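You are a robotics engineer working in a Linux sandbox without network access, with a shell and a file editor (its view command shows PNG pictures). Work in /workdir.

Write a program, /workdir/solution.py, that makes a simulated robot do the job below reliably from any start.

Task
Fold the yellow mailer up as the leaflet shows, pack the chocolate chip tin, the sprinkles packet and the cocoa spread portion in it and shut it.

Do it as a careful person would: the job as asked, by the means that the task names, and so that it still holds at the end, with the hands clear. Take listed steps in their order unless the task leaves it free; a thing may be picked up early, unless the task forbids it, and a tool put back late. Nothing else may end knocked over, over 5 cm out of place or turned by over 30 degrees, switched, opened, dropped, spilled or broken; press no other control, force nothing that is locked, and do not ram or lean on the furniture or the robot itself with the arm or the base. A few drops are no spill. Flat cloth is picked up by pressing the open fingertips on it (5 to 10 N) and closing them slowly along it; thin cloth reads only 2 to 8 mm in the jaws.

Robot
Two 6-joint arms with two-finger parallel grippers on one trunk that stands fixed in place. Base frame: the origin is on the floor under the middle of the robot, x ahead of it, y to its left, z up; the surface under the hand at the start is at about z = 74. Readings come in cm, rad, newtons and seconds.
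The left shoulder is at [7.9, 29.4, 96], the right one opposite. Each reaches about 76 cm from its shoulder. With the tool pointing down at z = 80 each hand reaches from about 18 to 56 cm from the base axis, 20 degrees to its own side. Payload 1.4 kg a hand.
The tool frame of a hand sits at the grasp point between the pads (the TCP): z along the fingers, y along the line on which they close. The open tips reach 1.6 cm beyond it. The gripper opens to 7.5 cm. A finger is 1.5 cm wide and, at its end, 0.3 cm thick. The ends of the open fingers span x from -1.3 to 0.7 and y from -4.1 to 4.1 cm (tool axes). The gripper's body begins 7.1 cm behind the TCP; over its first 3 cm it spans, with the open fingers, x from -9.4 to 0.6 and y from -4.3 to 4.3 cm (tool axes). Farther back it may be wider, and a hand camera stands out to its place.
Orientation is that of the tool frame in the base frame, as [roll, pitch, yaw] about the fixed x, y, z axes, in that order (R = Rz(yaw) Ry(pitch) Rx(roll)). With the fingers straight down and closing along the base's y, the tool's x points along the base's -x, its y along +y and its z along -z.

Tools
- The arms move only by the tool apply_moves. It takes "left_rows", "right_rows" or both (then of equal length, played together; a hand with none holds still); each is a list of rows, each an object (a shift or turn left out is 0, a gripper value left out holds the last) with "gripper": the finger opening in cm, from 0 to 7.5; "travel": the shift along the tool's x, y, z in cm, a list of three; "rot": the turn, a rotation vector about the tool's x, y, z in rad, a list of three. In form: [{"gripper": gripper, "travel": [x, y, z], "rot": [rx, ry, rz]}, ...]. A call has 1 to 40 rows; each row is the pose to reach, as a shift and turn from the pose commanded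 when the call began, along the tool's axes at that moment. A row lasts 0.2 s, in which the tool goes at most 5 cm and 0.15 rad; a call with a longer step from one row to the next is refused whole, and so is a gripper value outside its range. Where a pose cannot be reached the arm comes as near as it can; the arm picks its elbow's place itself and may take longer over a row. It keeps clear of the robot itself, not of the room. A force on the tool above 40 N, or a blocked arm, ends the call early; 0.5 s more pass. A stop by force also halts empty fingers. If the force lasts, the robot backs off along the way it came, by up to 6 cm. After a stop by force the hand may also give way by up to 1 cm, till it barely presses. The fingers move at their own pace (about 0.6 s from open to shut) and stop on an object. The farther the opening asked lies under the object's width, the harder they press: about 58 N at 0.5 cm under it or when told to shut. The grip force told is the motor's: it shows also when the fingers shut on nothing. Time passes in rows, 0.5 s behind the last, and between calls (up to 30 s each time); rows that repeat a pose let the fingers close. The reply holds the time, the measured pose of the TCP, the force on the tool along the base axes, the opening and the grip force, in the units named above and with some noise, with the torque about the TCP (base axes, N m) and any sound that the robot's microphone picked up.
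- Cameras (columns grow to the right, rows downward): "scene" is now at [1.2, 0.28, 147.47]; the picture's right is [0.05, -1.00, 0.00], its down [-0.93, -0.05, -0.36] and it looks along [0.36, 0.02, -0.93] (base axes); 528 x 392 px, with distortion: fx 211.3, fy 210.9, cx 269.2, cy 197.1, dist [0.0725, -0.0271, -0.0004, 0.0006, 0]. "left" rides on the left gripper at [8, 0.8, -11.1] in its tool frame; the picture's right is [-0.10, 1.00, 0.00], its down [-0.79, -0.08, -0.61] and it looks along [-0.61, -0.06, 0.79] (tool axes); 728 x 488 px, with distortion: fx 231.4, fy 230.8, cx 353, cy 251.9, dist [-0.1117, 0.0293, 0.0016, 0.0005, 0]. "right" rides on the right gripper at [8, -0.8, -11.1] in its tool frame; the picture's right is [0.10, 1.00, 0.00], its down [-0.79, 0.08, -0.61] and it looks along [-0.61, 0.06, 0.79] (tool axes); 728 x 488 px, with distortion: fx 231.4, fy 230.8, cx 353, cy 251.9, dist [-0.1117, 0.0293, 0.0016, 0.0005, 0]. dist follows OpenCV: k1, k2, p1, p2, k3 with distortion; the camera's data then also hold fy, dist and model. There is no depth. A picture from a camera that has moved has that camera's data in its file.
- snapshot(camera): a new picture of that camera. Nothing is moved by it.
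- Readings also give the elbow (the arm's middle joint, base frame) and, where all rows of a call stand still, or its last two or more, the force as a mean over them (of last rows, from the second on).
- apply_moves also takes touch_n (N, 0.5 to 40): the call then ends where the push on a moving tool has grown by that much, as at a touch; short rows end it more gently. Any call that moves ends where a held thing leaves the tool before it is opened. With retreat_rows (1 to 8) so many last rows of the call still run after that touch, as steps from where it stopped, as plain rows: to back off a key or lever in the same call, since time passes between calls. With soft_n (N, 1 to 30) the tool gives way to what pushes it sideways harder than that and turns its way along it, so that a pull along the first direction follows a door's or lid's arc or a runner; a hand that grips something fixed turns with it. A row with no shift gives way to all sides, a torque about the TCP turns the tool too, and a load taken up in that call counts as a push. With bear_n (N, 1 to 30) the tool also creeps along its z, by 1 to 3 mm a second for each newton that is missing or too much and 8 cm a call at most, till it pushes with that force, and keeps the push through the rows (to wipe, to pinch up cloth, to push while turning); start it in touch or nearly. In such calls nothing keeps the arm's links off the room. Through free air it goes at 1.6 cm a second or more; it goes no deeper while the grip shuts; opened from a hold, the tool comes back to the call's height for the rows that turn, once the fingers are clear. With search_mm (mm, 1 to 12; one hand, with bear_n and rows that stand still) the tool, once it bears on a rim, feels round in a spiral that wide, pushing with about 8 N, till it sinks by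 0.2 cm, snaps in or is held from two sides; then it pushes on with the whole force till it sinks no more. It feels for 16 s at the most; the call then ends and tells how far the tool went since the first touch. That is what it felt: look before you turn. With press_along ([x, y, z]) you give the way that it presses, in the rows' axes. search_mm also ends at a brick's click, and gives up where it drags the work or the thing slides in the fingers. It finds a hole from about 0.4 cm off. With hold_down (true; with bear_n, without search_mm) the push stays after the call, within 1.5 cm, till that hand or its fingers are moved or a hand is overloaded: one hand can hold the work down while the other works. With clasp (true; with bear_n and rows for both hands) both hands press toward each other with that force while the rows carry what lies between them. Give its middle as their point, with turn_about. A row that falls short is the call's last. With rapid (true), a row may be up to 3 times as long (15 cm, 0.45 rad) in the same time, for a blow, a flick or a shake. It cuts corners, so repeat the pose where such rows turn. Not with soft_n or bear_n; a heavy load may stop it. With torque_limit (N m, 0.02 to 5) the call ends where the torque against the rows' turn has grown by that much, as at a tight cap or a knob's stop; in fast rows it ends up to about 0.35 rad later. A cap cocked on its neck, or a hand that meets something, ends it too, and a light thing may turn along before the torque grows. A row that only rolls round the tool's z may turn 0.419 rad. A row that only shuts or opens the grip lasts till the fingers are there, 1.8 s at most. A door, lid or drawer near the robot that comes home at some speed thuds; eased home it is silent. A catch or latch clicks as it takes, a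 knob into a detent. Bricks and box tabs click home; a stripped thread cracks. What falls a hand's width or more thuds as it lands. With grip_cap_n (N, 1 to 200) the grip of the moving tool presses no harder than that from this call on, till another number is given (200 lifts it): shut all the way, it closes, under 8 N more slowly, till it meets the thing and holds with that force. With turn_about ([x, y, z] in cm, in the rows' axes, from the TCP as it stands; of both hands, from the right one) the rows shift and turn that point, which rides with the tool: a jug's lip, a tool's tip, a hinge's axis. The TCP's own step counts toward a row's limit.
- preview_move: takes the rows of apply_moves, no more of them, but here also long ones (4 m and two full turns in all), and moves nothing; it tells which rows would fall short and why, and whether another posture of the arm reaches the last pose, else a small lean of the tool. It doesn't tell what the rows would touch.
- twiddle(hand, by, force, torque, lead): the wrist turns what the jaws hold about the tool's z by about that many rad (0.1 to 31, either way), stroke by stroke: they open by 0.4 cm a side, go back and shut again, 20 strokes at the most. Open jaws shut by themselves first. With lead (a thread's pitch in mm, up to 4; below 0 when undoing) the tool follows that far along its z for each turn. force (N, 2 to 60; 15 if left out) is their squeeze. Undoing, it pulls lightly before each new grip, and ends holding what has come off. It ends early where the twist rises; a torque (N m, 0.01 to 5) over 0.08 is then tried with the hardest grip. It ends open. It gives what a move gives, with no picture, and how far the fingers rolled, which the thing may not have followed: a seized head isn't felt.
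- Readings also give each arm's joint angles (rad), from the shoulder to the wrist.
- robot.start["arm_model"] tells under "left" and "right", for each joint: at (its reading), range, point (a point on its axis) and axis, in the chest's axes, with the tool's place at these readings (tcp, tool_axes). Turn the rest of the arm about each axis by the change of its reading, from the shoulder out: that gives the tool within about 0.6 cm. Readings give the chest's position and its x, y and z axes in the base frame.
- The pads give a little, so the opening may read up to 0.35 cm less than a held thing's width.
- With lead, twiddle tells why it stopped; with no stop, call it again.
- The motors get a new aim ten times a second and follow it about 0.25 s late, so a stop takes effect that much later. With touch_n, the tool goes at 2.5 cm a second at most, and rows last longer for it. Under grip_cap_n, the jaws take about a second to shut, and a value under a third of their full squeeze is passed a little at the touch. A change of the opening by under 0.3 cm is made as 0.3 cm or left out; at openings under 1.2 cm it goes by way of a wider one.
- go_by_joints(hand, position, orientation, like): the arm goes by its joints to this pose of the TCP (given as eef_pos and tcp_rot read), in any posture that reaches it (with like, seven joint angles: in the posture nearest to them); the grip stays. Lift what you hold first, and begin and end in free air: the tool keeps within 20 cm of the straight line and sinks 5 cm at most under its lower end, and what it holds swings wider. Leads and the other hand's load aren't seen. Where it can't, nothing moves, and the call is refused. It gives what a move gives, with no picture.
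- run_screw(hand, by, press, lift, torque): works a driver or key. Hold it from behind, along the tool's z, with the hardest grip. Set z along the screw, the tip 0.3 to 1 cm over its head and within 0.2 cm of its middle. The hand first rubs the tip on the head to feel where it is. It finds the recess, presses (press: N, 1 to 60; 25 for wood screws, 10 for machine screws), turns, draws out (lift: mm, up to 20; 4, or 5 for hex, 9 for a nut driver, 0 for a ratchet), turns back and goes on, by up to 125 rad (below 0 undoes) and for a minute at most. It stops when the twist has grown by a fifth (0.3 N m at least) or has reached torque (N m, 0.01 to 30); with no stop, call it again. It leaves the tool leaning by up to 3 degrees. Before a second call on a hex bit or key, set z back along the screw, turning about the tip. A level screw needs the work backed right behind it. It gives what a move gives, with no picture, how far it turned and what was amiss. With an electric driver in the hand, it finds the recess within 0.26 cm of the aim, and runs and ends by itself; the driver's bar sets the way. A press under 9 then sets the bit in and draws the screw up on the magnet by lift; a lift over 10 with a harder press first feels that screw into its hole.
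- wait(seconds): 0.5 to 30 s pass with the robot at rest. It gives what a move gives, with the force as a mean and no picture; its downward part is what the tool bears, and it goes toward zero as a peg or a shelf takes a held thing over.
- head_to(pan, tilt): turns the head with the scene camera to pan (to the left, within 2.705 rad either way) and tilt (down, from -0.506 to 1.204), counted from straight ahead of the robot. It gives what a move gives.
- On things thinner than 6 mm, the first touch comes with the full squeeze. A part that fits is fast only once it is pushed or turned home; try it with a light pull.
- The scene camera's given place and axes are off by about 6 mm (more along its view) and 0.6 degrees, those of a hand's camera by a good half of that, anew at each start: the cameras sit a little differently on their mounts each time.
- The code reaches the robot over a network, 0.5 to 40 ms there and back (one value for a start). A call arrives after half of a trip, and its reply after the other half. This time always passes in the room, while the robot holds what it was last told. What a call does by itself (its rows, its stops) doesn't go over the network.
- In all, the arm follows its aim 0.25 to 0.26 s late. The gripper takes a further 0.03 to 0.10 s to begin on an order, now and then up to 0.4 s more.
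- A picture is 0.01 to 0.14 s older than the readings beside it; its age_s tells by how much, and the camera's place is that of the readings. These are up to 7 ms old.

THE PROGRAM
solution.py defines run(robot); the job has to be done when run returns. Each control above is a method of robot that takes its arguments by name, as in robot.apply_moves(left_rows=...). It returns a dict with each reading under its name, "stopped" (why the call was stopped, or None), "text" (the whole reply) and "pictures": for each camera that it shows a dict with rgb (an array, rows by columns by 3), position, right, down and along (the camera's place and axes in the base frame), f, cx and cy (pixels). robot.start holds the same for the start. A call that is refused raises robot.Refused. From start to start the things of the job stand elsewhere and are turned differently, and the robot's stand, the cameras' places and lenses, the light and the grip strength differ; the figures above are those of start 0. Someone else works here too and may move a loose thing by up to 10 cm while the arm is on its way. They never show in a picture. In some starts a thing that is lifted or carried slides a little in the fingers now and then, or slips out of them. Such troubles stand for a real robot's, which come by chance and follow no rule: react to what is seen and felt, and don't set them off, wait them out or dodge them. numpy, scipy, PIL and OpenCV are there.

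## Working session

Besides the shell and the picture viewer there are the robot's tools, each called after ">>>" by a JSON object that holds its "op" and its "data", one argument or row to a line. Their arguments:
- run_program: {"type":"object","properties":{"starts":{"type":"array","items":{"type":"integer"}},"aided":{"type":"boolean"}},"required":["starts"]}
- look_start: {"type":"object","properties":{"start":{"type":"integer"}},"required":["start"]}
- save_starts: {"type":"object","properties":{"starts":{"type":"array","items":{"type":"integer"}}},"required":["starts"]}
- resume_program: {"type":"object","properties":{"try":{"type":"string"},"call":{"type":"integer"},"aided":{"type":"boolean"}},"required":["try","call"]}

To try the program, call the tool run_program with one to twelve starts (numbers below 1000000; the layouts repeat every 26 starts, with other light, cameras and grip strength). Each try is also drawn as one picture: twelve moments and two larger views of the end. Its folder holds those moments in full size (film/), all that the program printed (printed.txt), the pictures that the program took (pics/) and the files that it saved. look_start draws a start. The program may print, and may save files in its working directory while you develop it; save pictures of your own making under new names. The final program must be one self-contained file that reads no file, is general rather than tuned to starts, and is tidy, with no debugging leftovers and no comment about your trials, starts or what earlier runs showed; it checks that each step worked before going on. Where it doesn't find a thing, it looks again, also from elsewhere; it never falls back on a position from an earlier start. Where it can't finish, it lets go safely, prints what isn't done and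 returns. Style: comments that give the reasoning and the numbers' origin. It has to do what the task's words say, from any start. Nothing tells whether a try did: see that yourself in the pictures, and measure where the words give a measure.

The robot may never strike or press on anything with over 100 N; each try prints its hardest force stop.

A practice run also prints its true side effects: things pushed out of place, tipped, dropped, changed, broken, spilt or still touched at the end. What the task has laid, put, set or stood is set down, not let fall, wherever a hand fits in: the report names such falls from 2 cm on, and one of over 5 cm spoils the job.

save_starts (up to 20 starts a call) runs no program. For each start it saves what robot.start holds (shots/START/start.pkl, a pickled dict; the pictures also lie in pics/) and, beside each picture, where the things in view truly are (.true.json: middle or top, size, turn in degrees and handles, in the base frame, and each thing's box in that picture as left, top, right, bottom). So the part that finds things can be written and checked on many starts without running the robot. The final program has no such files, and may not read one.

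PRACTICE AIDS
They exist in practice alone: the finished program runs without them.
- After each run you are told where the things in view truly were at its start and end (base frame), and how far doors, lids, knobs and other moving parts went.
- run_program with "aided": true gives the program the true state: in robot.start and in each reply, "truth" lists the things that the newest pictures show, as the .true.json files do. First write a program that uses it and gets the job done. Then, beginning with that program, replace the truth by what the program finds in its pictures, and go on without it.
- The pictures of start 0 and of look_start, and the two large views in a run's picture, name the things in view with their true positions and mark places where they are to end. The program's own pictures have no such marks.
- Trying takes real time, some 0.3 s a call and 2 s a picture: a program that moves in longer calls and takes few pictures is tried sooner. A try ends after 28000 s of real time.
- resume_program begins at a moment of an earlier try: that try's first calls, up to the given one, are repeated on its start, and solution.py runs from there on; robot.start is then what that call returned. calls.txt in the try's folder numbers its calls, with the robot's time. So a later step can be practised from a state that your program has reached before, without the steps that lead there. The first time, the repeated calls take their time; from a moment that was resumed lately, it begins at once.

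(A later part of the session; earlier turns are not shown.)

```bash
cd /workdir && cat src/e_job.py
```

```text
# ---------------------------------------------------------------- the job
SIDE_CREASES = ('outer', 'rim', 'inner')
BALANCE = vec(0, 5, 0)      # about the flat blank's centre of mass
SURFACE = CARD / 2
ROLL_AT = -2.4              # where along a side wall the fingers work, clear of the lid
# Where the fingertips touch (u, v); then, at 0, 60 and 150 degrees of the fold: the camera's heading,
# the fingers' tilt and heading, and how far the tip stands off the card when the finger touches it.
SWEEPS = {'front ear': (13, -8.8, [180, 180, 180], [40, 40, 32], [45, 75, 80], [0.4, 0.4, 0.5]),
          'back ear': (13, 8.8, [125, 112, 108], [45, 50, 50], [85, 75, 60], [1.0, 0.5, 0.3]),
          'wing': (12.6, 16, [125, 112, 108], [45, 50, 50], [85, 75, 60], [0.7, 0.3, 0.3])}
GENTLE, FIRM = 9, 200       # limits of the grip: for the light items, and none
GRASP, GRASP_HEIGHT = vec(-0.2, 0, 0.8), 1.5    # this point of the pads so high: tips 0.4 over the table
PACK_TILT = 30              # at this lean the hand passes between the lid and the front wall
HOVER, CARRY = 5.0, 3.5     # heights for a last look at an item, and for carrying it over the others
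PARK = 41                   # this far to the side, an item is clear of the blank and the hands


def grasp(place, tilt, toward):
    return Aim(place + GRASP_HEIGHT * EZ, tool_axes(toward + 180, tilt, toward), GRASP)


def pad(side, opening, up=0.0):
    """A point on one finger's pad, this far up from its tip, in tool axes."""
    return vec(0.1, side * opening / 2, 1.6 - up)


def astride_wall(mailer, u, axes):
    """Poses over the front wall as it stands by itself, and down it, a finger on each side."""
    return [Aim(mailer.on('front', vec(u, v, 0)), axes) for v in (-14, -12, -9.3)]


class Job:
    def __init__(self, robot):
        self.robot, self.tracker = robot, Tracker(robot.start)
        self.arms = Arms(robot, self.tracker)
        self.edge = None                # x of the table's near edge
        self.free = list(HINGES)        # the creases that are not locked yet
        self.views = []                 # the newest pictures of the whole table
        self.wall_held_at = {}

    # ------------------------------------------------------------ looking and recovering
    @property
    def mailer(self):
        return self.tracker.mailer()

    def angle(self, name):
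        return self.mailer.angles[name]

    def glance(self, *cameras):
        """Look at a mailer that has not been touched since the last look."""
        self.tracker.fit([self.arms.view(camera) for camera in cameras])

    def look(self, *cameras):
        self.tracker.loosen(0.4, 1.5, self.free)
        self.glance(*cameras)

    def stand_by(self, *hands):
        self.arms.swing({hand: stand_by_aim(hand) for hand in hands}, grip=dict.fromkeys(hands, OPEN))

    def locate(self, swing=40):
        """Find the mailer anywhere on the table, turned by up to `swing`, and its creases' angles."""
        self.stand_by(*HANDS)
        self.views = [self.arms.view(camera) for camera in ('scene', *HANDS)]
        scene, mailer = self.views[0], self.mailer
        found, _ = search_mailer(scene, mailer, mailer.yaw + np.arange(-swing, swing + 1, 4))
        found, match = search_mailer(scene, found, found.yaw + np.arange(-4, 5, 2))
        if match < 0.3:
            raise Failed('the mailer is not in view')
        if scene.agreement(found) > scene.agreement(mailer) + 25:
            self.tracker.expect_pose(found.centre, found.yaw, 1.5, 3)
        self.tracker.loosen(0.6, 2, self.free)
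        return self.views

    def take_stock(self):
        self.tracker.survey(self.locate(), self.free)

    def calibrate(self):
        """Pictures of the flat blank from two postures of each hand tell the arms' errors."""
        self.tracker.expect_pose(Tracker.MIDDLE, 0, 1.5, 3)
        self.tracker.fit(self.locate(180)[:1])
        for hand, side in SIDE.items():
            for aim in (Aim(vec(40, 12 * side, 88), tool_axes(180)),
                        Aim(vec(44, 8 * side, 81), tool_axes(90 * side, 35, -45 * side))):
                self.arms.swing({hand: aim})
                view = self.arms.view(hand)
                self.tracker.find_fingertips(view, self.arms.opening(hand))
                self.tracker.fit([view])
            self.stand_by(hand)
        self.tracker.fit(self.locate(180))
        self.edge = find_table_edge(self.views[0])

    def back_off(self):
        """Let go, and draw each hand back along its fingers and up."""
        for hand in HANDS:
            self.arms.start_afresh(hand)
            here = self.arms.aim[hand]
            try:
                self.arms.set_grip(hand, min(OPEN, self.arms.opening(hand) + 3), grip_cap_n=FIRM)
                self.arms.move({hand: here.shifted(3 * EZ - 3 * here.axes[:, 2])})
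            except (Failed, self.robot.Refused):
                self.arms.start_afresh(hand)

    def achieve(self, act, done, tries=4):
        """Act and look, until it is seen to be done."""
        trouble = 'it did not work'
        for _ in range(tries):
            if done():
                return
            try:
                act()
            except (Failed, self.robot.Refused) as error:
                trouble = error
                self.back_off()
            self.take_stock()
        if not done():
            raise Failed(trouble)

    # ------------------------------------------------------------ handling the items
    def item_place(self, item):
        """Middle and yaw from the newest pictures. Where these do not show it, each hand in turn
        goes out over the table, which also uncovers what it hid."""
        def views():
            yield from self.views
            for hand, side in SIDE.items():
                self.arms.swing({hand: Aim(vec(48, 28 * side, 100), tool_axes(180, 15))})
                yield self.arms.view(hand)
                self.arms.swing({hand: Aim(vec(24, 22 * side, 100), tool_axes(180))})
                yield self.arms.view('scene')
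                self.stand_by(hand)

        for view in views():
            found = find_item(view, item)
            if found and found[0][0] > self.edge - 2:
                return found
        raise Failed(f'the {item.name} is not in view')

    def ease(self, hand, aim):
        """How much room the joints have for a grasp and over it; 0 if the hand would hit something."""
        over = aim.shifted(3.5 * EZ)
        q, _ = self.tracker.joints_for(hand, over.p, over.axes)
        room = self.arms.room(hand, [aim, aim.shifted(HOVER * EZ)])
        return min(room, 0.4) if room > 0.06 and self.arms.clearance(hand, q, OPEN, self.mailer) > 1 else 0

    def best_grasp(self, item, place, yaw, to_pack):
        """Hand, tilt, heading and width of the easiest grasp, or None. Only one kind of grasp
        fits into the box: across the item's width, leaning away from the lid."""
        ways = [(90, item.width), (270, item.width)]
        if item.round:
            ways = [(a, item.width) for a in range(0, 360, 20)]
        elif not to_pack:
            ways += [(0, item.length), (180, item.length)]
        hand, options = 'left' if place[1] > 0 else 'right', []
        for tilt in [PACK_TILT] if to_pack else [PACK_TILT, 15, 0, 45]:
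            for way, width in ways:
                ease = self.ease(hand, grasp(place, tilt, yaw + way))
                if ease:
                    options.append((ease - 0.004 * abs(tilt - PACK_TILT) - 0.15 * width
                                    - 0.0003 * abs(wrap(yaw + way)), hand, tilt, yaw + way, width))
        return max(options)[1:] if options else None

    def pick_up(self, item, to_pack):
        """Hover until the hand's camera shows the item under the fingers, then take it gently."""
        place, yaw = self.item_place(item)
        for _ in range(4):
            choice = self.best_grasp(item, place, yaw, to_pack)
            if not choice:
                raise Failed(f'the {item.name} is out of reach')
            hand, tilt, toward, width = choice
            self.arms.swing({hand: grasp(place + HOVER * EZ, tilt, toward)}, grip={hand: OPEN})
            # Glare may blind the hand's camera; the grip's width below then has to tell.
            seen, seen_yaw = find_item(self.arms.view(hand), item) or (place, yaw)
            off, twist = np.linalg.norm(seen - place), wrap(2 * (seen_yaw - yaw)) / 2
            place, yaw, toward = seen, seen_yaw, toward + twist
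            if off < 1.5 and abs(twist) < 12:
                break
        self.arms.move({hand: [grasp(place + z * EZ, tilt, toward) for z in (3, 0)]}, step=1)
        self.arms.settle(hand, 0.25)
        self.arms.set_grip(hand, SHUT, grip_cap_n=GENTLE)
        self.arms.set_grip(hand, SHUT)
        if abs(self.arms.opening(hand) - width) > 0.6:
            raise Failed(f'the fingers missed the {item.name}')
        self.arms.move({hand: self.arms.aim[hand].shifted(CARRY * EZ)}, rest=0)
        return hand, tilt, yaw - toward

    def set_down(self, hand, aim, height):
        """Lower the held item until it bears, open the fingers by a little, and rise again."""
        self.arms.move({hand: aim.shifted(0.8 * EZ)}, step=1)
        self.arms.settle(hand, 0.2)
        self.arms.move({hand: aim.pushing(-1.5 * EZ)}, step=0.4)
        self.arms.set_grip(hand, min(OPEN, self.arms.opening(hand) + 0.9))
        self.arms.move({hand: aim.shifted(height * EZ)}, rest=0, grip_cap_n=FIRM)

    def is_parked(self, item):
        """Out of the way of the swinging blank and the hands, and where it can be taken to pack."""
        place, yaw = self.item_place(item)
        return (abs(place[1]) > PARK - 2.5 and self.mailer.distance(place[None])[0] > 3.5
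                and self.best_grasp(item, place, yaw, True))

    def free_spots(self, item):
        """Bare wood on the item's side of the table, the roomiest first."""
        place, _ = self.item_place(item)
        xs, ys = np.arange(20, 70), np.sign(place[1]) * np.arange(25, 56)
        colour, _ = self.views[0].from_above(against_wood(self.views[0]), xs, ys)
        grid = np.stack(np.meshgrid(xs, ys, [TABLE], indexing='ij'), -1)[:, :, 0]
        bare = (abs(colour) < (0.08, 0.12, 0.6)).all(2) | (np.linalg.norm(grid - place, axis=2) < 5.5)
        room = cv2.distanceTransform(np.uint8(bare & (grid[..., 0] > self.edge)), cv2.DIST_L2, 5)
        score = np.minimum(room, 8) - 0.05 * abs(grid[..., 0] - 46) - 1.2 * abs(abs(grid[..., 1]) - PARK)
        score[(abs(grid[..., 0] - 47) > 13) | (abs(grid[..., 1]) < PARK - 1)] = -np.inf
        return grid.reshape(-1, 3)[np.argsort(-score.ravel())[:40]]

    def park(self, item):
        spots = self.free_spots(item)
        hand, tilt, yaw = self.pick_up(item, False)
        aims = (grasp(spot, tilt, toward) for spot in spots for toward in vec(15, 45, -15, 75) * SIDE[hand]
                if self.ease(hand, grasp(spot, tilt, toward)) and self.best_grasp(item, spot, yaw + toward, True))
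        aim = next(aims, self.arms.aim[hand].shifted(-CARRY * EZ))
        self.arms.swing({hand: aim.shifted(CARRY * EZ)})
        self.set_down(hand, aim, HOVER)

    def is_packed(self, item):
        """Seen on the box's floor, clear of where the wings come down."""
        mailer = self.mailer
        return any((abs((outline - mailer.centre) @ mailer.axes)[:, :2] < (8.8, 6.5)).all()
                   for outline in patches(self.views[0], item))

    def pack(self, item):
        """The items lie in a row. At the ends the fingers point a little outward, so that their
        thick upper part clears the side wall."""
        if not self.best_grasp(item, *self.item_place(item), True):
            self.park(item)
            self.take_stock()
        hand, _, _ = self.pick_up(item, True)
        mailer = self.mailer
        ahead = mailer.yaw + 90
        aim = Aim(mailer.at(5.3 * item.slot, -0.3, GRASP_HEIGHT + 0.2 * abs(item.slot)),
                  turn(heading(ahead), -8 * item.slot) @ tool_axes(ahead + 180, PACK_TILT, ahead), GRASP)
        beside = mailer.at(-19 * SIDE[hand], -2)
        self.arms.swing({hand: grasp(beside + CARRY * EZ, PACK_TILT, ahead)})
        self.arms.move({hand: [grasp(beside + 7.5 * EZ, PACK_TILT, ahead), aim.shifted(7.5 * EZ)]}, step=2)
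        self.set_down(hand, aim, 8)

    # ------------------------------------------------------------ sliding the blank
    def plan_slide(self, mailer, centre, yaw):
        """Two fingertip tracks that slide the blank as far toward a pose as the arms allow."""
        spots = np.array([(u, v, 0) for u in range(-20, 21, 2) for v in range(-10, 27, 2)], float)
        spots = spots[np.any([(spots @ panel.normals.T <= panel.offsets - 1.2).all(1)
                              for panel in PANELS.values()], 0)] + SURFACE * EZ
        swing, begin = wrap(yaw - mailer.yaw), mailer.at(*BALANCE)
        shift = mailer.moved(centre, yaw).at(*BALANCE) - begin
        axes = {hand: tool_axes(180, 35, -45 * SIDE[hand]) for hand in HANDS}
        for share in (1, 0.7, 0.5, 0.35, 0.25, 0.15):
            if abs(swing) * share > 70:
                continue
            tracks = np.stack([begin + t * shift + (spots - BALANCE) @ turn(EZ, mailer.yaw + t * swing).T
                               for t in np.linspace(0, share, 9)], 1)
            # The leaning hand's camera stands 14 cm nearer the robot than its fingertips.
            on_table = tracks[..., 0].min(1) > max(self.edge + 2.5, 33)
            usable = {hand: np.array([ok and self.arms.room(hand, [Aim(p, axes[hand]) for p in track[::4]]) > 0.15
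                                      for ok, track in zip(on_table, tracks)]) for hand in HANDS}
            # A wide pair has the leverage to turn the card against the table's friction.
            apart = tracks[:, None] - tracks[None]
            lever = np.minimum(np.linalg.norm(apart[:, :, 0], axis=-1), 26)
            room = np.minimum(apart[..., 1].min(2), 22)
            off = np.linalg.norm((spots[:, None] + spots[None]) / 2 - BALANCE, axis=-1)
            score = np.where(np.outer(usable['left'], usable['right']) & (lever > 18) & (room > 14),
                             lever + room - 0.2 * off, 0)
            if score.any():
                pair = np.unravel_index(score.argmax(), score.shape)
                return {hand: (tracks[i], axes[hand]) for hand, i in zip(HANDS, pair)}
        raise Failed('the blank is out of reach')

    def slide(self, centre, yaw):
        """Press two shut fingertips on the card and move them with it: they grip it better than
        the table does. Each leads by half its push, to overcome the table's friction."""
        plan, press = self.plan_slide(self.mailer, centre, yaw), 6.0
        self.arms.swing({hand: Aim(track[0] + 4 * EZ, axes) for hand, (track, axes) in plan.items()},
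                        grip=dict.fromkeys(HANDS, SHUT))
        paths = {}
        for hand, (track, axes) in plan.items():
            way = unit(np.gradient(track, axis=0))
< truncated lines 283-492 >
...leave_wall(OTHER[hand])

    def fold_wing(self, hand, most=165):
        """A wing takes 2.5 N, under which the lid leans over and the box yields in the other hand."""
        self.hold_wall(OTHER[hand], 2, 46)
        name, mailer = ('wing', -SIDE[hand]), self.mailer
        now = mailer.angles[name]

        def at(angle, out=0.0, off=0.0, load=0.0):
            give = np.interp(angle, [0, 20, 60, 100, 150], [0, 12, 10, 0, -4]) * load
            return self.sweep(hand, mailer.bent({'lid': mailer.angles['lid'] + give}), 'wing', angle,
                              out, off, 2.5 * load)

        self.arms.swing({hand: at(now, 5, 1.5)}, grip={hand: SHUT})
        self.arms.follow(hand, [at(now, 0, 1.5)] + [at(a, load=min(1, (a - now) / 25))
                                                    for a in np.linspace(now, most, 14)])
        self.robot.wait(seconds=3)
        self.arms.move({hand: [at(a, load=(a - 85) / 80) for a in (140, 115, 90)] + [at(70), at(70, 0, 5)]}, rest=0)
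        self.tracker.expect_angle(name, 90, 10)
        self.tracker.expect_angle('lid', 0, 4)
        self.stand_by(hand)
        self.leave_wall(OTHER[hand])
        self.inspect(OTHER[hand])

    def inspect(self, hand):
        """Look at the box from over its front, where both wings show against the table."""
        mailer = self.mailer
        ahead = mailer.yaw + 90
        self.arms.swing({hand: Aim(mailer.at(0, -7, 17), tool_axes(ahead + 180, 15, ahead))}, grip={hand: OPEN})
        self.look(hand)

    def press_ears(self, hand):
        """A crease stays anywhere within about 10 degrees of its rest, and the ear of a wall that
        leans out stands too high for the other side's rim. So the open fingers bear on both ears
        of this side and close, which draws both walls upright and pins the box."""
        s, mailer = -SIDE[hand], self.mailer
        ahead = mailer.yaw + 90

        def at(t, up=0.0, force=0.0):
            bent = mailer.bent({name: (1 - t) * mailer.angles[name] + t * 92 for name in ('front', 'back')})
            # The back wall is the one that strays, so its finger goes a little deeper.
            far = bent.on(('back ear', s), vec(s * 12.95, 10.45, 0))
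            near = bent.on(('front ear', s), vec(s * 12.95, -10.7, 0))
            axes = tool_axes(ahead - 90 * s, 62, ahead + 90 * s)
            axes = turn(heading(mailer.yaw), np.degrees(np.arcsin(unit(far - near)[2]))) @ axes
            return (Aim((far + near) / 2 + up * EZ, axes, vec(0.6, 0, 0.3), -force * EZ),
                    np.linalg.norm(far - near) - 0.4)

        aim, opening = at(0, 3.5)
        self.arms.swing({hand: aim}, grip={hand: opening})
        aims, openings = zip(at(0, 0.5), *(at(t, 0, 5 + 3 * t) for t in np.linspace(0, 1, 7)))
        self.arms.move({hand: list(aims)}, step=0.7, grip={hand: openings})
        self.tracker.expect_angle('front', 88, 3)
        self.tracker.expect_angle('back', 87, 5)

    def side_axes(self, hand, tilt):
        """The fingers close across a side wall, lean away from the lid, and point inward by `tilt`."""
        ahead = self.mailer.yaw + 90
        return tool_axes(ahead + 180, tilt, ahead - 90 * SIDE[hand]) @ turn(EY, -25)

    def raise_side(self, hand):
        """The other hand lifts the front wall, so that the fingertips get under the flat side."""
        s, mailer, holder = -SIDE[hand], self.mailer, OTHER[hand]
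        axes, hold = self.side_axes(hand, 50), self.arms.aim[holder]

        def at(u, z):
            return Aim(mailer.at(s * u, ROLL_AT, z), axes)

        self.arms.swing({hand: at(24, 3)}, grip={hand: SHUT})
        self.arms.move({holder: hold.shifted(4 * EZ + 0.5 * heading(mailer.yaw + 90))}, step=1)
        self.arms.move({hand: [at(23, 0.7), at(20.3, 0.7), at(20.3, 2)]}, step=1, rest=0)
        self.arms.move({holder: hold, hand: at(20, 2.2)}, step=1, rest=0)

    def crease_side(self, hand):
        """Stand the side up once, so that it stays off the table while the box is not held."""
        s, mailer = -SIDE[hand], self.mailer
        path = [Aim(mailer.bent({('outer', s): a}).on(('inner', s), vec(s * 20.2, ROLL_AT, -gap)),
                    self.side_axes(hand, 50))
                for a, gap in ((20, 1.5), (30, 0.8), (45, 0.5), (60, 0.4), (75, 0.3), (88, 0.3))]
        self.arms.move({hand: path + path[::-1]}, step=1)
        self.tracker.expect_angle(('outer', s), 33, 8)

    def roll_side(self, hand):
        """The upper finger stands the side up and pushes its inner wall over, while the lower one
        comes to lie against the outer wall; then both close on the fold."""
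        s, mailer = -SIDE[hand], self.mailer
        axes = self.side_axes(hand, 50)
        upper = np.sign(axes[2, 1])

        def bent(outer, roll):
            return mailer.bent({('outer', s): outer, ('rim', s): 0.4 * roll, ('inner', s): 0.6 * roll})

        path = []
        for outer, roll in [(a, 0) for a in range(20, 91, 10)] + [(90, a) for a in range(15, 76, 15)]:
            opening = np.interp(outer, [50, 90], [0, 6.2])
            gap = np.interp(outer + roll, [0, 40, 60, 105], [1.5, 0.5, 0.3, 0.15])
            path.append((Aim(bent(outer, roll).on(('inner', s), vec(s * 20.2, ROLL_AT, -gap)), axes,
                             pad(upper, opening)), opening))
        if mailer.angles['rim', s] + mailer.angles['inner', s] > 30:
            # A side that has been rolled before is bent already, and is met from beside.
            path = [(path[-1][0].shifted(out * s * mailer.axes[:, 0]), 6.2) for out in (10, 0)]
            self.arms.swing({hand: path[0][0]}, grip={hand: 6.2})
        for roll in (90, 105, 120, 135, 150, 160):
            shape, up = bent(90, roll), np.interp(roll, [120, 160], [0, 1])
            inner = shape.on(('inner', s), vec(s * (20.2 - up), ROLL_AT, -SURFACE))
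            outer = shape.on(('outer', s), vec(s * (11.5 + up), ROLL_AT, -SURFACE))
            opening = np.linalg.norm(inner - outer)
            tilt = np.degrees(np.arcsin((inner - outer)[2] / opening))
            path.append((Aim((inner + outer) / 2, self.side_axes(hand, tilt)), opening))
        aims, openings = zip(*path)
        self.arms.move({hand: list(aims)}, step=1, grip={hand: openings})
        for name in SIDE_CREASES:
            self.tracker.expect_angle((name, s), 50, 12)        # where they spring back to

    def seat_tabs(self, hand):
        """The tabs are a push fit. Rolling the pinched double wall outward about its top shears
        the inner wall down by a millimetre or two. True if both tabs were heard to click."""
        s, mailer, depth = -SIDE[hand], self.mailer, 3.3

        def at(roll, force):
            axes = self.side_axes(hand, -roll)
            inward = -np.sign(axes[:, 1] @ mailer.axes[:, 0] * s)
            half = (0.6 * cosd(roll) + depth * sind(roll)) / 2
            return Aim(mailer.at(s * 9.65, ROLL_AT, 6.05) + axes @ turn(EY, 25) @ vec(0, inward * half, depth),
                       axes, force=-force * EZ)

        wanted = self.arms.clicks + 2
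        for _ in range(3):
            self.arms.move({hand: at(7, 0)}, rest=0)
            self.arms.set_grip(hand, SHUT)
            for roll in (16, 22):
                if self.arms.clicks < wanted:
                    self.arms.move({hand: at(roll, 12)}, step=0.3, rest=3)
            self.arms.move({hand: self.arms.actual(hand).pushing(-2 * EZ)}, rest=0)
            self.arms.set_grip(hand, 3.0)
            if self.arms.clicks >= wanted:
                break
        return self.arms.clicks >= wanted

    def lock_side(self, hand):
        s = -SIDE[hand]
        self.look(OTHER[hand])
        self.roll_side(hand)
        if self.seat_tabs(hand):
            locked = [(name, s) for name in (*SIDE_CREASES, 'front ear', 'back ear')] + ['front', 'back']
            self.free = [name for name in self.free if name not in locked]
            for name in locked:
                self.tracker.expect_angle(name, 90, 1)
        else:
            self.arms.set_grip(hand, OPEN)
        self.let_go(hand, 7)
        self.stand_by(hand)

    def is_locked(self, hand):
        return ('outer', -SIDE[hand]) not in self.free

    def make_left_side(self):
        self.hold_wall('right')
        if self.angle(('rim', -1)) < 20:
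            self.raise_side('left')
            self.crease_side('left')
        self.leave_wall('right')
        self.look('right')
        self.press_ears('right')
        self.lock_side('left')
        self.let_go('right')

    def make_right_side(self):
        """Pressing on its ears has opened them again, so they are folded once more."""
        self.hold_wall('left')
        if self.angle(('rim', 1)) < 20:
            for ear in ('front ear', 'back ear'):
                self.fold_ear('right', ear, 158)
            self.raise_side('right')
        self.lock_side('right')
        self.leave_wall('left')

    def crease_flap(self):
        """A push would fold the lid, not the flap, so the flap is pinched and turned about its
        crease. The hand cannot point upward, so the other one tips the box back meanwhile."""
        self.hold_wall('left', 5, 46)
        mailer, hold = self.mailer, self.arms.aim['left']
        pivot = mailer.at(0, HALF_DEPTH)

        def at(angle, back=0.0):
            tip = turn(mailer.axes[:, 0], -np.interp(angle, [56, 106], [0, 26]))
            bent = Mailer(pivot + tip @ (mailer.centre - pivot), tip @ mailer.axes, {**mailer.angles, 'flap': angle})
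            along, out, face = bent.frames['flap'][1].T
            z = -(along + out) / np.sqrt(2)
            return (Aim(pivot + tip @ (hold.tip - pivot), tip @ hold.axes),
                    Aim(bent.on('flap', vec(3.5, 25.3, 0)) - back * z, np.array([np.cross(face, z), face, z]).T))

        def turn_flap(*angles):
            self.arms.move(dict(zip(HANDS, map(list, zip(*map(at, angles))))), step=1)

        now = mailer.angles['flap']
        self.arms.swing({'right': at(now, 7)[1]}, grip={'right': 5.0})
        self.arms.move({'right': at(now)[1]})
        self.arms.set_grip('right', SHUT)
        turn_flap(*np.linspace(now, 106, 12))
        self.robot.wait(seconds=3)
        turn_flap(96, 86, 76, 66, 56)
        self.arms.set_grip('right', 4.0)
        self.arms.move({'right': at(56, 7)[1]}, rest=0)
        self.tracker.expect_angle('flap', 58, 10)
        self.tracker.expect_angle('lid', 2, 5)
        self.stand_by('right')
        self.leave_wall('left')

    def look_from_beside(self):
        """From low beside the box, the lid and the flap stand out against the room."""
        mailer = self.mailer
        self.arms.swing({'right': Aim(mailer.at(20, 0, 15), tool_axes(mailer.yaw, 45, mailer.yaw + 180))},
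                        grip={'right': OPEN})
        self.tracker.loosen(0.6, 2, self.free)
        self.tracker.survey([self.arms.view('right'), self.arms.view('scene')], self.free)

    def shut_lid(self, flap=112):
        """The flap's end clears the front wall only if it is bent by over 104 degrees as the lid
        passes 61, and a push on it would shove the box. So the fingers straddle the ridge between
        lid and flap, squeeze them together, and swing both over. The flap is bent no further than
        it must be, because its spring against the front wall is what keeps the lid shut."""
        self.look_from_beside()
        mailer, u, reach = self.mailer, 1.0, 3.5
        along = mailer.axes[:, 0]

        def axes_at(tilt):
            return turn(along, tilt) @ mailer.axes @ turn(EX, 180) @ turn(EY, -48)

        def straddle(lid, angle, tilt, spare, push, lean=0.0):
            opening = reach * sind(angle) / cosd(tilt - lid) + spare
            near = mailer.bent({'lid': lid, 'flap': angle}).on('flap', vec(u, 22.57 + reach, -SURFACE))
            return Aim(near, axes_at(tilt), vec(0.6, opening / 2, 1.6), turn(along, lean) @ EZ * -push), opening

        def press(lid, tilt, opening, push=2.5):
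            far = mailer.bent({'lid': lid}).on('lid', vec(u, 22.57 - reach, -0.2))
            return Aim(far, axes_at(tilt), vec(0.6, -opening / 2, 1.6), turn(along, 10) @ EZ * -push), opening

        lid, now = mailer.angles['lid'], mailer.angles['flap']
        above, opening = straddle(lid, now - 12, 10, 1.5, 0)
        self.arms.swing({'right': above.shifted(2 * EZ)}, grip={'right': opening})
        self.arms.follow('right', *zip(
            (above, opening), straddle(lid, now, 10, 1.5, 0), straddle(3, 65, 5, 1.5, 0.8),
            straddle(5, 75, 0, 1.5, 1.4, 8), straddle(6, 85, -5, 1.3, 1.8, 12), straddle(7, 95, -10, 1.2, 2, 15),
            straddle(9, 103, -15, 1, 2.2, 15), straddle(12, flap - 3, -18, 0.8, 2.4, 12),
            *(straddle(a, flap, a - 32, 0.3, np.interp(a, [25, 50], [2.6, 1.6])) for a in range(14, 71, 4)),
            press(72, 30, 4.7), press(75, 22, 6), *(press(a, 15, 6) for a in (80, 85, 90))))
        self.arms.move({'right': press(90, 15, 6, 8)[0]})
        self.robot.wait(seconds=12)
        self.let_go('right', 12)
        self.tracker.expect_angle('lid', 88, 3)
        self.tracker.expect_angle('flap', 90, 3)
        self.look_from_beside()

    def plan(self):
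        """The leaflet's steps in order, as (words, action, check)."""
        def both(words, act, done, *args):
            return words, partial(act, *args), partial(done, *args)

        def beyond(name, angle):
            return lambda: self.angle(name) > angle

        return [
            ('find the blank and the table', self.calibrate, lambda: self.edge),
            *(both(f'put the {item.name} aside', self.park, self.is_parked, item) for item in ITEMS),
            ('fold the front wall up', self.fold_front, beyond('front', 74)),
            ('fold the back wall up', self.fold_back, beyond('back', 70)),
            ('turn the front to the robot', self.face_front, self.faces_front),
            *(both(f'fold the {hand} ears in', self.fold_ears, lambda hand: not self.loose_ears(hand), hand)
              for hand in HANDS[::-1]),
            ('roll and lock the left side', self.make_left_side, partial(self.is_locked, 'left')),
            ('roll and lock the right side', self.make_right_side, partial(self.is_locked, 'right')),
            *(both(f'pack the {item.name}', self.pack, self.is_packed, item) for item in ITEMS),
            *((f'fold the {hand} wing in', partial(self.fold_wing, hand), beyond(('wing', -SIDE[hand]), 86))
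              for hand in HANDS),
            ('crease the flap', self.crease_flap, beyond('flap', 42)),
            ('shut the lid', self.shut_lid, beyond('lid', 84))]


def run(robot):
    job = Job(robot)
    steps = job.plan()
    for index, (_, act, done) in enumerate(steps):
        try:
            job.achieve(act, done)
        except (Failed, robot.Refused) as trouble:
            job.back_off()
            print(f'Stopped: {trouble}. Not done:', '; '.join(step[0] for step in steps[index:]))
            return
```

```bash
cd /workdir && sed -n 280,495p src/e_job.py
```

```text
        paths = {}
        for hand, (track, axes) in plan.items():
            way = unit(np.gradient(track, axis=0))
            lead, track = 0.5 * way, np.r_[track[:1], track[1:] + 0.5 * way[1:]]
            paths[hand] = ([Aim(track[0] + 0.5 * EZ, axes), Aim(track[0], axes, force=-press * EZ)]
                           + [Aim(p, axes, force=press * (d - EZ)) for p, d in zip(track[1:], lead[1:])]
                           + [Aim(track[-1], axes, force=-press * EZ), Aim(track[-1], axes),
                              Aim(track[-1] + 3 * EZ, axes)])
        self.arms.move(paths, rest=0)

    def bring_blank(self, centre, yaw, within=(1.0, 3.0), twist=5):
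        """Slide the flat blank to a pose, turning it near the table's edge, away from the leaflet."""
        for _ in range(10):
            mailer = self.mailer
            swing = wrap(yaw - mailer.yaw)
            if (abs(mailer.centre[:2] - centre[:2]) < within).all() and abs(swing) < twist:
                return
            hub = vec(max(self.edge + 12, 41), centre[1], 0)
            if abs(swing) > 25:
                far = np.linalg.norm((mailer.at(*BALANCE) - hub)[:2]) > 8
                step = mailer.yaw + (0 if far else swing - 10 * np.sign(swing))
                self.slide(hub - turn(EZ, step) @ BALANCE, step)
            else:
                self.slide(centre, yaw)
            self.tracker.fit(self.locate(180)[:1])
        raise Failed('the blank would not slide into place')

    # ------------------------------------------------------------ carrying
    def wall_grip(self, hand, mailer, u, flip, slant=0):
        """The pose that holds the standing front wall from above. Where an upright hand cannot
        reach, it leans and bends the wall with it. None if it cannot reach at all."""
        for lean in (0, 5, -5, 10, -10, 15, -15, 20, -20):
            bent = mailer.bent({'front': 90 + lean})
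            along, down, _ = bent.frames['front'][1].T
            aim = Aim(bent.on('front', vec(u, -9.3 if slant > 40 else -8.3, 0)),
                      np.array([flip * along, np.cross(down, flip * along), down]).T @ turn(EY, -slant))
            if self.arms.room(hand, [aim] + astride_wall(mailer, u, aim.axes)) > 0.1:
                return aim
        return None

    def take_wall(self, hand, u, flip, slant=0):
        grip = self.wall_grip(hand, self.mailer, u, flip, slant)
        if not grip:
            raise Failed('the front wall is out of reach')
        self.wall_held_at[hand] = u
        self.arms.swing({hand: astride_wall(self.mailer, u, grip.axes)[0]}, grip={hand: 5.0})
        self.look(hand)
        grip = self.wall_grip(hand, self.mailer, u, flip, slant) or grip
        self.arms.move({hand: astride_wall(self.mailer, u, grip.axes)[1:]}, rest=1)
        self.arms.move({hand: grip}, rest=3, grip={hand: SHUT})

    def leave_wall(self, hand):
        path = astride_wall(self.mailer, self.wall_held_at[hand], self.arms.aim[hand].axes)[::-1]
        self.arms.move({hand: path[0]}, rest=2, grip={hand: 5.0})
        self.arms.move({hand: path[1:]}, step=2.5, rest=1)

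    def carry(self, centre, yaw, sense):
        """Take the blank by its front wall to a pose, turning in this sense, with as many new
        grips as the wrist needs."""
        hand = 'left'
        for _ in range(5):
            mailer = self.mailer
            swing = (sense * (yaw - mailer.yaw) + 40) % 360 - 40
            swing *= sense
            begin = mailer.at(*BALANCE)
            shift = mailer.moved(centre, yaw).at(*BALANCE) - begin
            if abs(swing) < 3 and np.linalg.norm(mailer.centre[:2] - centre[:2]) < 0.7:
                return
            poses = [mailer.moved(begin + t * shift - turn(EZ, mailer.yaw + t * swing) @ BALANCE,
                                  mailer.yaw + t * swing) for t in np.linspace(0, 1, 19)]
            options = []
            for u in (0, -5, 5):
                for flip in (1, -1):
                    path = [self.wall_grip(hand, pose, u, flip) for pose in poses] + [None]
                    options.append((path.index(None), u, flip))
            count, u, flip = max(options, key=lambda option: option[0])
            if count < 2:
                raise Failed('the front wall is out of reach')
            self.take_wall(hand, u, flip)
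            path = [self.wall_grip(hand, pose, u, flip) for pose in poses[:count]]
            path = [aim for aim in path if aim]
            self.arms.move({hand: [aim.shifted(0.6 * EZ) for aim in path] + path[-1:]}, rest=1)
            self.arms.settle(hand)
            self.tracker.expect_pose(poses[count - 1].centre, poses[count - 1].yaw, 0.7, 2)
            self.leave_wall(hand)
            self.look(hand, 'scene')
        raise Failed('the blank could not be carried into place')

    # ------------------------------------------------------------ folding
    def hold_down(self, hand, u, v, press=12.0):
        """Pin the card with one fingertip, the hand leaning out of the other one's way. The jaws
        stay a little open, because shut tips catch the card between them."""
        axes = tool_axes(180, 42, -90 * SIDE[hand])
        aim = Aim(self.mailer.at(u, v, SURFACE), axes, pad(-np.sign(axes[2, 1]), 0.7))
        self.arms.swing({hand: aim.shifted(4 * EZ)}, grip={hand: 0.7})
        self.arms.move({hand: [aim.shifted(0.5 * EZ), aim.pushing(-press * EZ)]}, step=1)

    def let_go(self, hand, up=5.0):
        aim = self.arms.aim[hand]
        self.arms.move({hand: [aim.pushing((0, 0, 0)), aim.shifted(up * EZ)]}, rest=0)

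    def fork(self, point, ahead, tilt, up=0.0, force=(0, 0, 0)):
        """The open right hand, pointing `ahead`, with its near finger's pad at a point."""
        axes = tool_axes(ahead - 90, tilt, ahead)
        return Aim(point, axes, pad(-np.sign(axes[:, 1] @ heading(ahead)), OPEN, up), force)

    def fork_under(self, edge, ahead, tilt):
        """Bring the near fingertip down just outside an edge that overhangs the table. The hand
        leans as far as the robot's plate allows at the nearest table."""
        self.arms.swing({'right': self.fork(edge(self.mailer) + 7 * EZ, ahead, tilt, 1.2)},
                        grip={'right': OPEN})
        self.look('right')
        point = edge(self.mailer) - 0.5 * heading(ahead)
        self.arms.move({'right': [self.fork(point + z * EZ, ahead, tilt, 1.2) for z in (2, 0)]}, step=1)
        self.arms.settle('right')
        self.glance('right')

    def fold_front(self):
        """Card springs back by almost half, so the wall is bent to 141 degrees, where its ears
        meet the side walls, and held there for 10 s; it then rests nearly upright."""
        if self.angle('front') < 25:
            self.bring_blank(vec(self.edge + 9.3, 0, 0), -90)
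        u, ahead = 5, self.mailer.yaw + 90
        self.hold_down('left', -2.5, 2.2, 15)
        self.fork_under(lambda mailer: mailer.on('front', vec(u, -11.5, 0)), ahead, 20)
        mailer = self.mailer

        def at(angle, radius, tilt, up):
            bent = mailer.bent({'front': angle})
            # A fresh crease takes 2 N; pressing toward the crease keeps the edge on the pad.
            force = vec(0, 2.5 * (angle < 60), np.interp(angle, [0, 20, 60], [0, 2, 1]))
            return self.fork(bent.on('front', vec(u, -5.6 - radius, 0)), ahead, tilt, up,
                             bent.frames['front'][1] @ force)

        steps = ([(a, 5.5, 20, 1.2) for a in (0, 8, 16, 28, 40, 55)] + [(70, 4.8, 25, 0.3)]
                 + [(a, 4.6, 30, 0) for a in (90, 110, 130, 145, 156)])
        self.arms.move({'right': [at(*step) for step in steps if step[0] > mailer.angles['front'] - 8]}, step=1)
        self.robot.wait(seconds=10)
        back = [at(angle, 4.6, 30, 0).pushing((0, 0, 0)) for angle in (115, 90, 68)]
        self.arms.move({'right': back + [back[-1].shifted(7 * EZ)]}, rest=0)
        self.let_go('left', 9)
        self.tracker.expect_angle('front', 83, 8)

    def fold_back(self):
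        """The lid and the back wall are lifted as one by the flap's end. The near fingertip slides
        down to the wall once the lid leans away far enough to pass under the far finger."""
        self.carry(vec(51.5, 4, 0), 90, -1)
        u, ahead = 2, self.mailer.yaw - 90
        self.hold_down('left', 18.5, 1.5, 13)
        self.fork_under(lambda mailer: mailer.on('flap', vec(u, 28.08, 0)), ahead, 14)
        mailer = self.mailer

        def at(angle, v, tilt, up=0.0):
            # The lid's and the flap's creases bend a little, but do not break.
            bent = mailer.bent({'back': angle, 'flap': min(0.2 * angle, 4) * (v > 24),
                                'lid': min(0.7 * angle, 13) * np.clip((v - 11.6) / 10, 0, 1)})
            panel = 'flap' if v > 22.57 else 'lid' if v > 11.6 else 'back'
            return self.fork(bent.on(panel, vec(u, v, 0)), ahead, tilt, up)

        steps = ([(a, 27.4, 17 + 0.4 * a, 1.2) for a in (0, 2, 4, 8, 12, 18, 24, 32, 40, 50, 60)]
                 + [(75, 26, 48), (90, 25.5, 56), (105, 25, 62), (118, 24.5, 65), (125, 20, 65),
                    (132, 14, 60), (138, 10.5, 52), (147, 10.5, 48), (159, 10.5, 45)])
        self.arms.move({'right': [at(*step) for step in steps if step[0] > mailer.angles['back'] - 4]}, step=1.2)
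        self.robot.wait(seconds=10)
        back = at(120, 10.5, 45)
        self.arms.move({'right': [back, back.shifted(4 * EZ - 14 * heading(ahead))]}, step=2, rest=0)
        self.let_go('left', 9)
        self.tracker.expect_angle('back', 84, 8)
        self.tracker.expect_angle('lid', 1, 3)

    def face_front(self):
        self.carry(vec(max(42, self.edge + 5), 0, 0), -90, 1)

    def faces_front(self):
        return abs(wrap(self.mailer.yaw + 90)) < 6

    def hold_wall(self, hand, u=5, slant=36):
        """Grip the front wall on this hand's side of the middle, the camera outward."""
        self.take_wall(hand, -u * SIDE[hand], -SIDE[hand], slant)

    def sweep(self, hand, mailer, part, angle, out=0.0, off=0.0, push=0.0):
        """The shut fingertips on the outer face of an ear or a wing, whose creases stand upright."""
        s, ahead = -SIDE[hand], mailer.yaw + 90
        u, v, *table = SWEEPS[part]
        camera, tilt, toward, gap = (np.interp(angle, [0, 60, 150], values) for values in table)
        bent = mailer.bent({(part, s): angle})
        return Aim(bent.on((part, s), vec(s * (u + out), v, -gap - off)),
                   tool_axes(ahead + s * camera, tilt, ahead + s * toward),
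                   force=push * bent.frames[part, s][1][:, 2])

    def fold_ear(self, hand, ear, most):
        name, mailer = (ear, -SIDE[hand]), self.mailer

        def at(angle, out=0.0, off=0.0):
            return self.sweep(hand, mailer, ear, angle, out, off)

        now = mailer.angles[name]
        self.arms.swing({hand: at(now, 5, 1)}, grip={hand: SHUT})
        self.arms.move({hand: [at(now, 0, 1)] + [at(a) for a in np.linspace(now, most, 12)]}, step=1)
        self.robot.wait(seconds=3)
        self.arms.move({hand: [at(a) for a in (130, 110, 90, 70)] + [at(70, 0, 5)]}, rest=0)
        self.tracker.expect_angle(name, 0.55 * most, 10)
        self.look(hand)

    def loose_ears(self, hand, least=72):
        return [ear for ear in ('front ear', 'back ear') if self.angle((ear, -SIDE[hand])) < least]

    def fold_ears(self, hand):
        self.hold_wall(OTHER[hand])
        for ear in self.loose_ears(hand):
            self.fold_ear(hand, ear, 150)
        self.stand_by(hand)
        self.leave_wall(OTHER[hand])

    def fold_wing(self, hand, most=165):
        """A wing takes 2.5 N, under which the lid leans over and the box yields in the other hand."""
```

```bash
cd /workdir && cat src/c_motion.py
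```

```text
# ---------------------------------------------------------------- moving
TIP = vec(0.1, 0, 1.6)      # the end of the shut fingers, in tool axes
OPEN, SHUT = 7.5, 0.0
SIDE = {'left': 1, 'right': -1}
OTHER = {'left': 'right', 'right': 'left'}


def hand_balls(opening):
    """The hand as balls (x, y, z, radius) in tool axes, measured in the cameras' pictures."""
    finger = [(0.1, 0.15, 1.2, 0.5), (-0.3, 0.25, 0.3, 0.8), (-0.6, 0.4, -0.9, 1.1),
              (-0.7, 0.6, -2.5, 1.2), (-2.7, 0.6, -2.5, 1.1), (-0.7, 1, -4.5, 1.3),
              (-3.2, 1, -4.5, 1.3), (-5.6, 1, -4.7, 1.3)]
    half = max(2.7, opening / 2 + 0.9)
    return np.array([(x, side * (opening / 2 + y), z, r) for x, y, z, r in finger for side in (1, -1)]
                    + [(x, y, -7.5, 1.8) for x in (-0.9, -4.4, -7.8) for y in (-half, 0, half)]
                    + [(-4.4, 0, z, 3) for z in (-11, -14, -17)]
                    + [(2, 0, -12.3, 0.8), (5, 0, -12.3, 0.8), (9, 0, -12.3, 2.1)])


def tool_axes(camera, tilt=0.0, toward=0.0):
    """Fingers leaning `tilt` off straight down, pointing to the heading `toward`, with the camera
    as near as may be to the heading `camera`."""
    z = sind(tilt) * heading(toward) - cosd(tilt) * EZ
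    x = unit(heading(camera) - z * (heading(camera) @ z))
    return np.array([x, np.cross(z, x), z]).T


class Aim:
    """A true pose of the tool, given by where one of its points is, and its push on the world."""

    def __init__(self, place, axes, point=TIP, force=(0, 0, 0)):
        self.p, self.axes, self.force = place - axes @ point, axes, np.array(force, float)

    @property
    def tip(self):
        return self.p + self.axes @ TIP

    def shifted(self, by, force=(0, 0, 0)):
        return Aim(self.tip + by, self.axes, force=force)

    def pushing(self, force):
        return self.shifted(0, force)

    def toward(self, other, t):
        return Aim(self.tip + t * (other.tip - self.tip),
                   self.axes @ rotv(t * logr(self.axes.T @ other.axes)),
                   force=self.force + t * (other.force - self.force))


def stand_by_aim(hand):
    """Up and aside, out of the head camera's view of the work."""
    return Aim(vec(31, 42 * SIDE[hand], 96), tool_axes(180))


class Arms:
    """Moves the hands to true poses. The joints are springs with friction, so each command lies
    beyond its aim by the friction's lag and by the stretch that gives the wanted push."""
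    STIFFNESS = vec(80, 80, 80, 10, 10, 10)     # N m per rad, from pressing on the table
    LAG = np.radians([0.3, 0.85, 0.6, 0.5, 0.5, 0.42])      # of a joint behind its last motion

    def __init__(self, robot, tracker):
        self.robot, self.tracker, self.reply = robot, tracker, robot.start
        self.command, self.aim, self.way, self.bias, self.goal = {}, {}, {}, {}, {}
        self.clicks = 0
        for hand in HANDS:
            self.way[hand] = np.zeros(6)
            self.start_afresh(hand)

    def joints(self, hand):
        return np.array(self.reply[hand + '_joint angles'])[Kinematics.JOINTS]

    def opening(self, hand):
        return self.reply[hand + '_width']

    def actual(self, hand):
        force = self.aim[hand].force if hand in self.aim else np.zeros(3)
        p, rot, _ = self.tracker.tool(hand, self.joints(hand), force)
        return Aim(p, rot, np.zeros(3))

    def start_afresh(self, hand):
        """After a call that ended early, the command is about where the arm is."""
        self.goal[hand], self.bias[hand] = self.joints(hand), np.zeros(6)
        self.command[hand] = self.tracker.kin[hand].pose(self.goal[hand] + self.LAG * self.way[hand])
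        self.aim[hand] = self.actual(hand)

    def room(self, hand, aims):
        """The least room to the joints' limits over these aims, in rad."""
        return min(self.tracker.joints_for(hand, aim.p, aim.axes)[1] for aim in aims)

    def balls(self, hand, q, opening):
        """The hand, the wrist's two motors and the forearm as balls in the base frame."""
        kin, balls = self.tracker.kin[hand], hand_balls(opening)
        p, rot, _ = self.tracker.tool(hand, q)
        _, _, points, axes = kin.chain(q)
        wrist = p + rot @ kin.wrist_in_tool
        back = axes[4] * np.sign((points[3] - wrist) @ axes[4])
        arm = [wrist + 3 * back, wrist + 6.5 * back] + [
            points[3] + t * (points[2] - points[3]) for t in np.arange(0, 0.8, 0.15)]
        return np.r_[p + balls[:, :3] @ rot.T, arm], np.r_[balls[:, 3], [3.3] * len(arm)]

    def clearance(self, hand, q, opening, mailer, other=None):
        """The gap to the mailer, the other arm, the things on the table (none is over 2.5 cm high)
        and the plate that the arms stand on (it reaches to x = 16.3 and z = 86)."""
        points, radii = self.balls(hand, q, opening)
        other = OTHER[hand], self.goal[OTHER[hand]] if other is None else other
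        theirs, their_radii = self.balls(*other, self.opening(other[0]))
        gaps = (mailer.distance(points), points[:, 2] - TABLE - 1,
                np.hypot(np.maximum(points[:, 0] - 16.3, 0), np.maximum(points[:, 2] - 86, 0)),
                (np.linalg.norm(points[:, None] - theirs, axis=-1) - their_radii).min(1))
        return (np.min(gaps, 0) - radii).min()

    def command_for(self, hand, aim):
        kin = self.tracker.kin[hand]
        q, room = self.tracker.joints_for(hand, aim.p, aim.axes, aim.force)
        if room < -0.02:
            raise Failed(f'the {hand} hand cannot reach {aim.tip.round()}')
        self.way[hand] = np.clip(self.way[hand] + (q - self.goal[hand]) / np.radians(0.3), -1, 1)
        self.goal[hand] = q
        _, rot, jac = kin.jacobian(q)
        torque = (jac[:3].T @ aim.force + jac[3:].T @ np.cross(rot @ TIP, aim.force)) / 100
        q = q + torque / self.STIFFNESS + self.LAG * self.way[hand] + self.bias[hand]
        return kin.pose(np.clip(q, kin.limits[:, 0] + 0.01, kin.limits[:, 1] - 0.01))

    def move(self, paths, step=1.5, rest=2, grip=None, **options):
        """Play paths ({hand: aim or list of aims}, lists of one length) at `step` cm a row.
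        `grip` gives a hand's opening: one for the whole path, or one for each aim."""
        paths = {hand: path if isinstance(path, list) else [path] for hand, path in paths.items()}
        rows, counts = {hand: [] for hand in paths}, []
        for aims in zip(*paths.values()):
            count = max(max(np.linalg.norm(aim.tip - self.aim[hand].tip) / step,
                            np.linalg.norm(logr(self.aim[hand].axes.T @ aim.axes)) / 0.11,
                            np.linalg.norm(aim.force - self.aim[hand].force) / 4, 1)
                        for hand, aim in zip(paths, aims))
            count = math.ceil(count - 1e-6)
            counts.append(count)
            for hand, aim in zip(paths, aims):
                rows[hand] += [self.command_for(hand, self.aim[hand].toward(aim, (i + 1) / count))
                               for i in range(count)]
                self.aim[hand] = aim
        for hand in rows:
            rows[hand] += rows[hand][-1:] * rest
        jaws = {hand: np.interp(np.arange(len(rows[hand])) + 1, np.cumsum(counts),
                                np.broadcast_to(opening, len(counts)))
                for hand, opening in (grip or {}).items()}
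        self.play(rows, jaws, options)

    def play(self, rows, jaws, options):
        """Send commanded poses, split so that no row and no call is too long."""
        fine, source, last = {hand: [] for hand in rows}, [], dict(self.command)
        for index, poses in enumerate(zip(*rows.values())):
            steps = {hand: (p - last[hand][0], logr(last[hand][1].T @ rot))
                     for hand, (p, rot) in zip(rows, poses)}
            count = max(int(max(np.linalg.norm(d) / 4.8, np.linalg.norm(w) / 0.145)) + 1
                        for d, w in steps.values())
            source += [index] * count
            for hand, (d, w) in steps.items():
                p, rot = last[hand]
                fine[hand] += [(p + d * t, rot @ rotv(w * t)) for t in np.arange(1, count + 1) / count]
                last[hand] = fine[hand][-1]
        total, done = len(next(iter(fine.values()))), 0
        while done < total:
            # A call's turn is a rotation vector, which must stay short of half a turn.
            count = min(40, total - done)
            while any(np.linalg.norm(logr(self.command[hand][1].T @ rot)) > 2.5
                      for hand in fine for _, rot in fine[hand][done:done + count]):
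                count -= 1
            call = {}
            for hand in fine:
                p0, rot0 = self.command[hand]
                call[hand + '_rows'] = [
                    {'travel': ((p - p0) @ rot0).tolist(), 'rot': logr(rot0.T @ rot).tolist(),
                     **({'gripper': float(jaws[hand][index])} if hand in jaws else {})}
                    for (p, rot), index in zip(fine[hand][done:done + count], source[done:])]
                self.command[hand] = fine[hand][done + count - 1]
            self.reply, done = self.robot.apply_moves(**call, **options), done + count
            text = self.reply['text']
            self.clicks += text.count('click')
            if self.reply['stopped'] or 'out of reach' in text or 'would meet' in text:
                for hand in fine:
                    self.start_afresh(hand)
                raise Failed(self.reply['stopped'] or 'an arm fell short of its path')

    def settle(self, hand, within=0.15):
        """Nudge the joints until the fingertips are this near their aim (in free air)."""
        aim = self.aim[hand]
        for _ in range(4):
            if np.linalg.norm(self.actual(hand).tip - aim.tip) < within:
                break
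            self.goal[hand] = self.tracker.joints_for(hand, aim.p, aim.axes, aim.force)[0]
            error = self.goal[hand] - self.joints(hand)
            off = abs(error) > np.radians([0.08, 0.08, 0.08, 0.25, 0.25, 0.5])
            onward = off & (error * self.way[hand] > 0.9 * abs(error))
            self.bias[hand] = np.clip(self.bias[hand] + 0.7 * error * onward, -0.02, 0.02)
            self.way[hand] = np.where(off, np.sign(error), self.way[hand])
            self.move({hand: aim}, rest=1)

    def follow(self, hand, aims, openings=SHUT):
        """Step along aims against a springy load. A leaning hand yields a centimetre to 1.4 N, so
        what the fingertips lag behind is added to the push, up to 4 N."""
        extra = np.zeros(3)
        for aim, opening in zip(aims, np.broadcast_to(openings, len(aims))):
            self.move({hand: aim.pushing(aim.force + extra)}, step=0.8, rest=1, grip={hand: opening})
            extra += aim.tip - self.actual(hand).tip
            extra *= 4 / max(4, np.linalg.norm(extra))

    def route(self, hand, aim, opening, mailer):
        """Joint angles on the way to an aim: straight if that is clear, else over or around."""
        def joints(pose):
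            q, room = self.tracker.joints_for(hand, pose.p, pose.axes)
            return q if room > -0.02 else None

        start, end = self.goal[hand], joints(aim)
        if end is None:
            raise Failed(f'the {hand} hand cannot reach {aim.tip.round()}')
        here, aside = self.aim[hand], stand_by_aim(hand)
        middle = Aim(*self.tracker.tool(hand, (start + end) / 2)[:2], np.zeros(3))
        detours = [[]]
        for by in (5, 10, 15):
            for way in (EZ, vec(0, 0.8 * SIDE[hand], 0.6), vec(-0.7, 0, 0.7)):
                out, back = here.shifted(by * way), aim.shifted(by * way)
                detours += [[middle.shifted(by * way)], [out, back], [out, aside, back]]
        enough = min([2.5] + [self.clearance(hand, q, opening, mailer) - 0.3 for q in (start, end)])
        best = (-np.inf, None)
        for detour in detours:
            knots = [start] + [q for q in map(joints, detour) if q is not None] + [end]
            path = [a + (b - a) * t for a, b in zip(knots, knots[1:]) for t in np.linspace(
                0, 1, math.ceil((abs(b - a) / vec(6, 8, 8, 10, 9, 9)).max() * 88) + 2)[1:]]
            gap = min(self.clearance(hand, q, opening, mailer) for q in path)
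            if gap > best[0]:
                best = (gap, path)
            if gap >= enough:
                break
        return best[1]

    def swing(self, targets, grip=None):
        """Go to far aims along lines of the joints, which no joint limit can block."""
        mailer, grip = self.tracker.mailer(), grip or {}
        paths = {hand: self.route(hand, aim, max(self.opening(hand), grip.get(hand, 0)), mailer)
                 for hand, aim in targets.items()}
        count = max(map(len, paths.values()))
        for hand, path in paths.items():
            self.bias[hand] *= 0.5
            paths[hand] = ([Aim(*self.tracker.tool(hand, q)[:2], np.zeros(3)) for q in path[:-1]]
                           + [targets[hand]] * (count - len(path) + 1))
        self.move(paths, step=4.5, grip=grip)

    def set_grip(self, hand, opening, **options):
        self.move({hand: self.aim[hand]}, rest=3, grip={hand: opening}, **options)

    def view(self, camera):
        picture = self.robot.snapshot(camera=camera)['pictures'][camera]
        if camera == 'scene':
            view = View(camera, picture)
        else:
            view = View(camera, picture, (self.joints(camera), self.aim[camera].force))
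            self.tracker.new_posture(camera, self.joints(camera))
        self.tracker.place(view)
        return view
```

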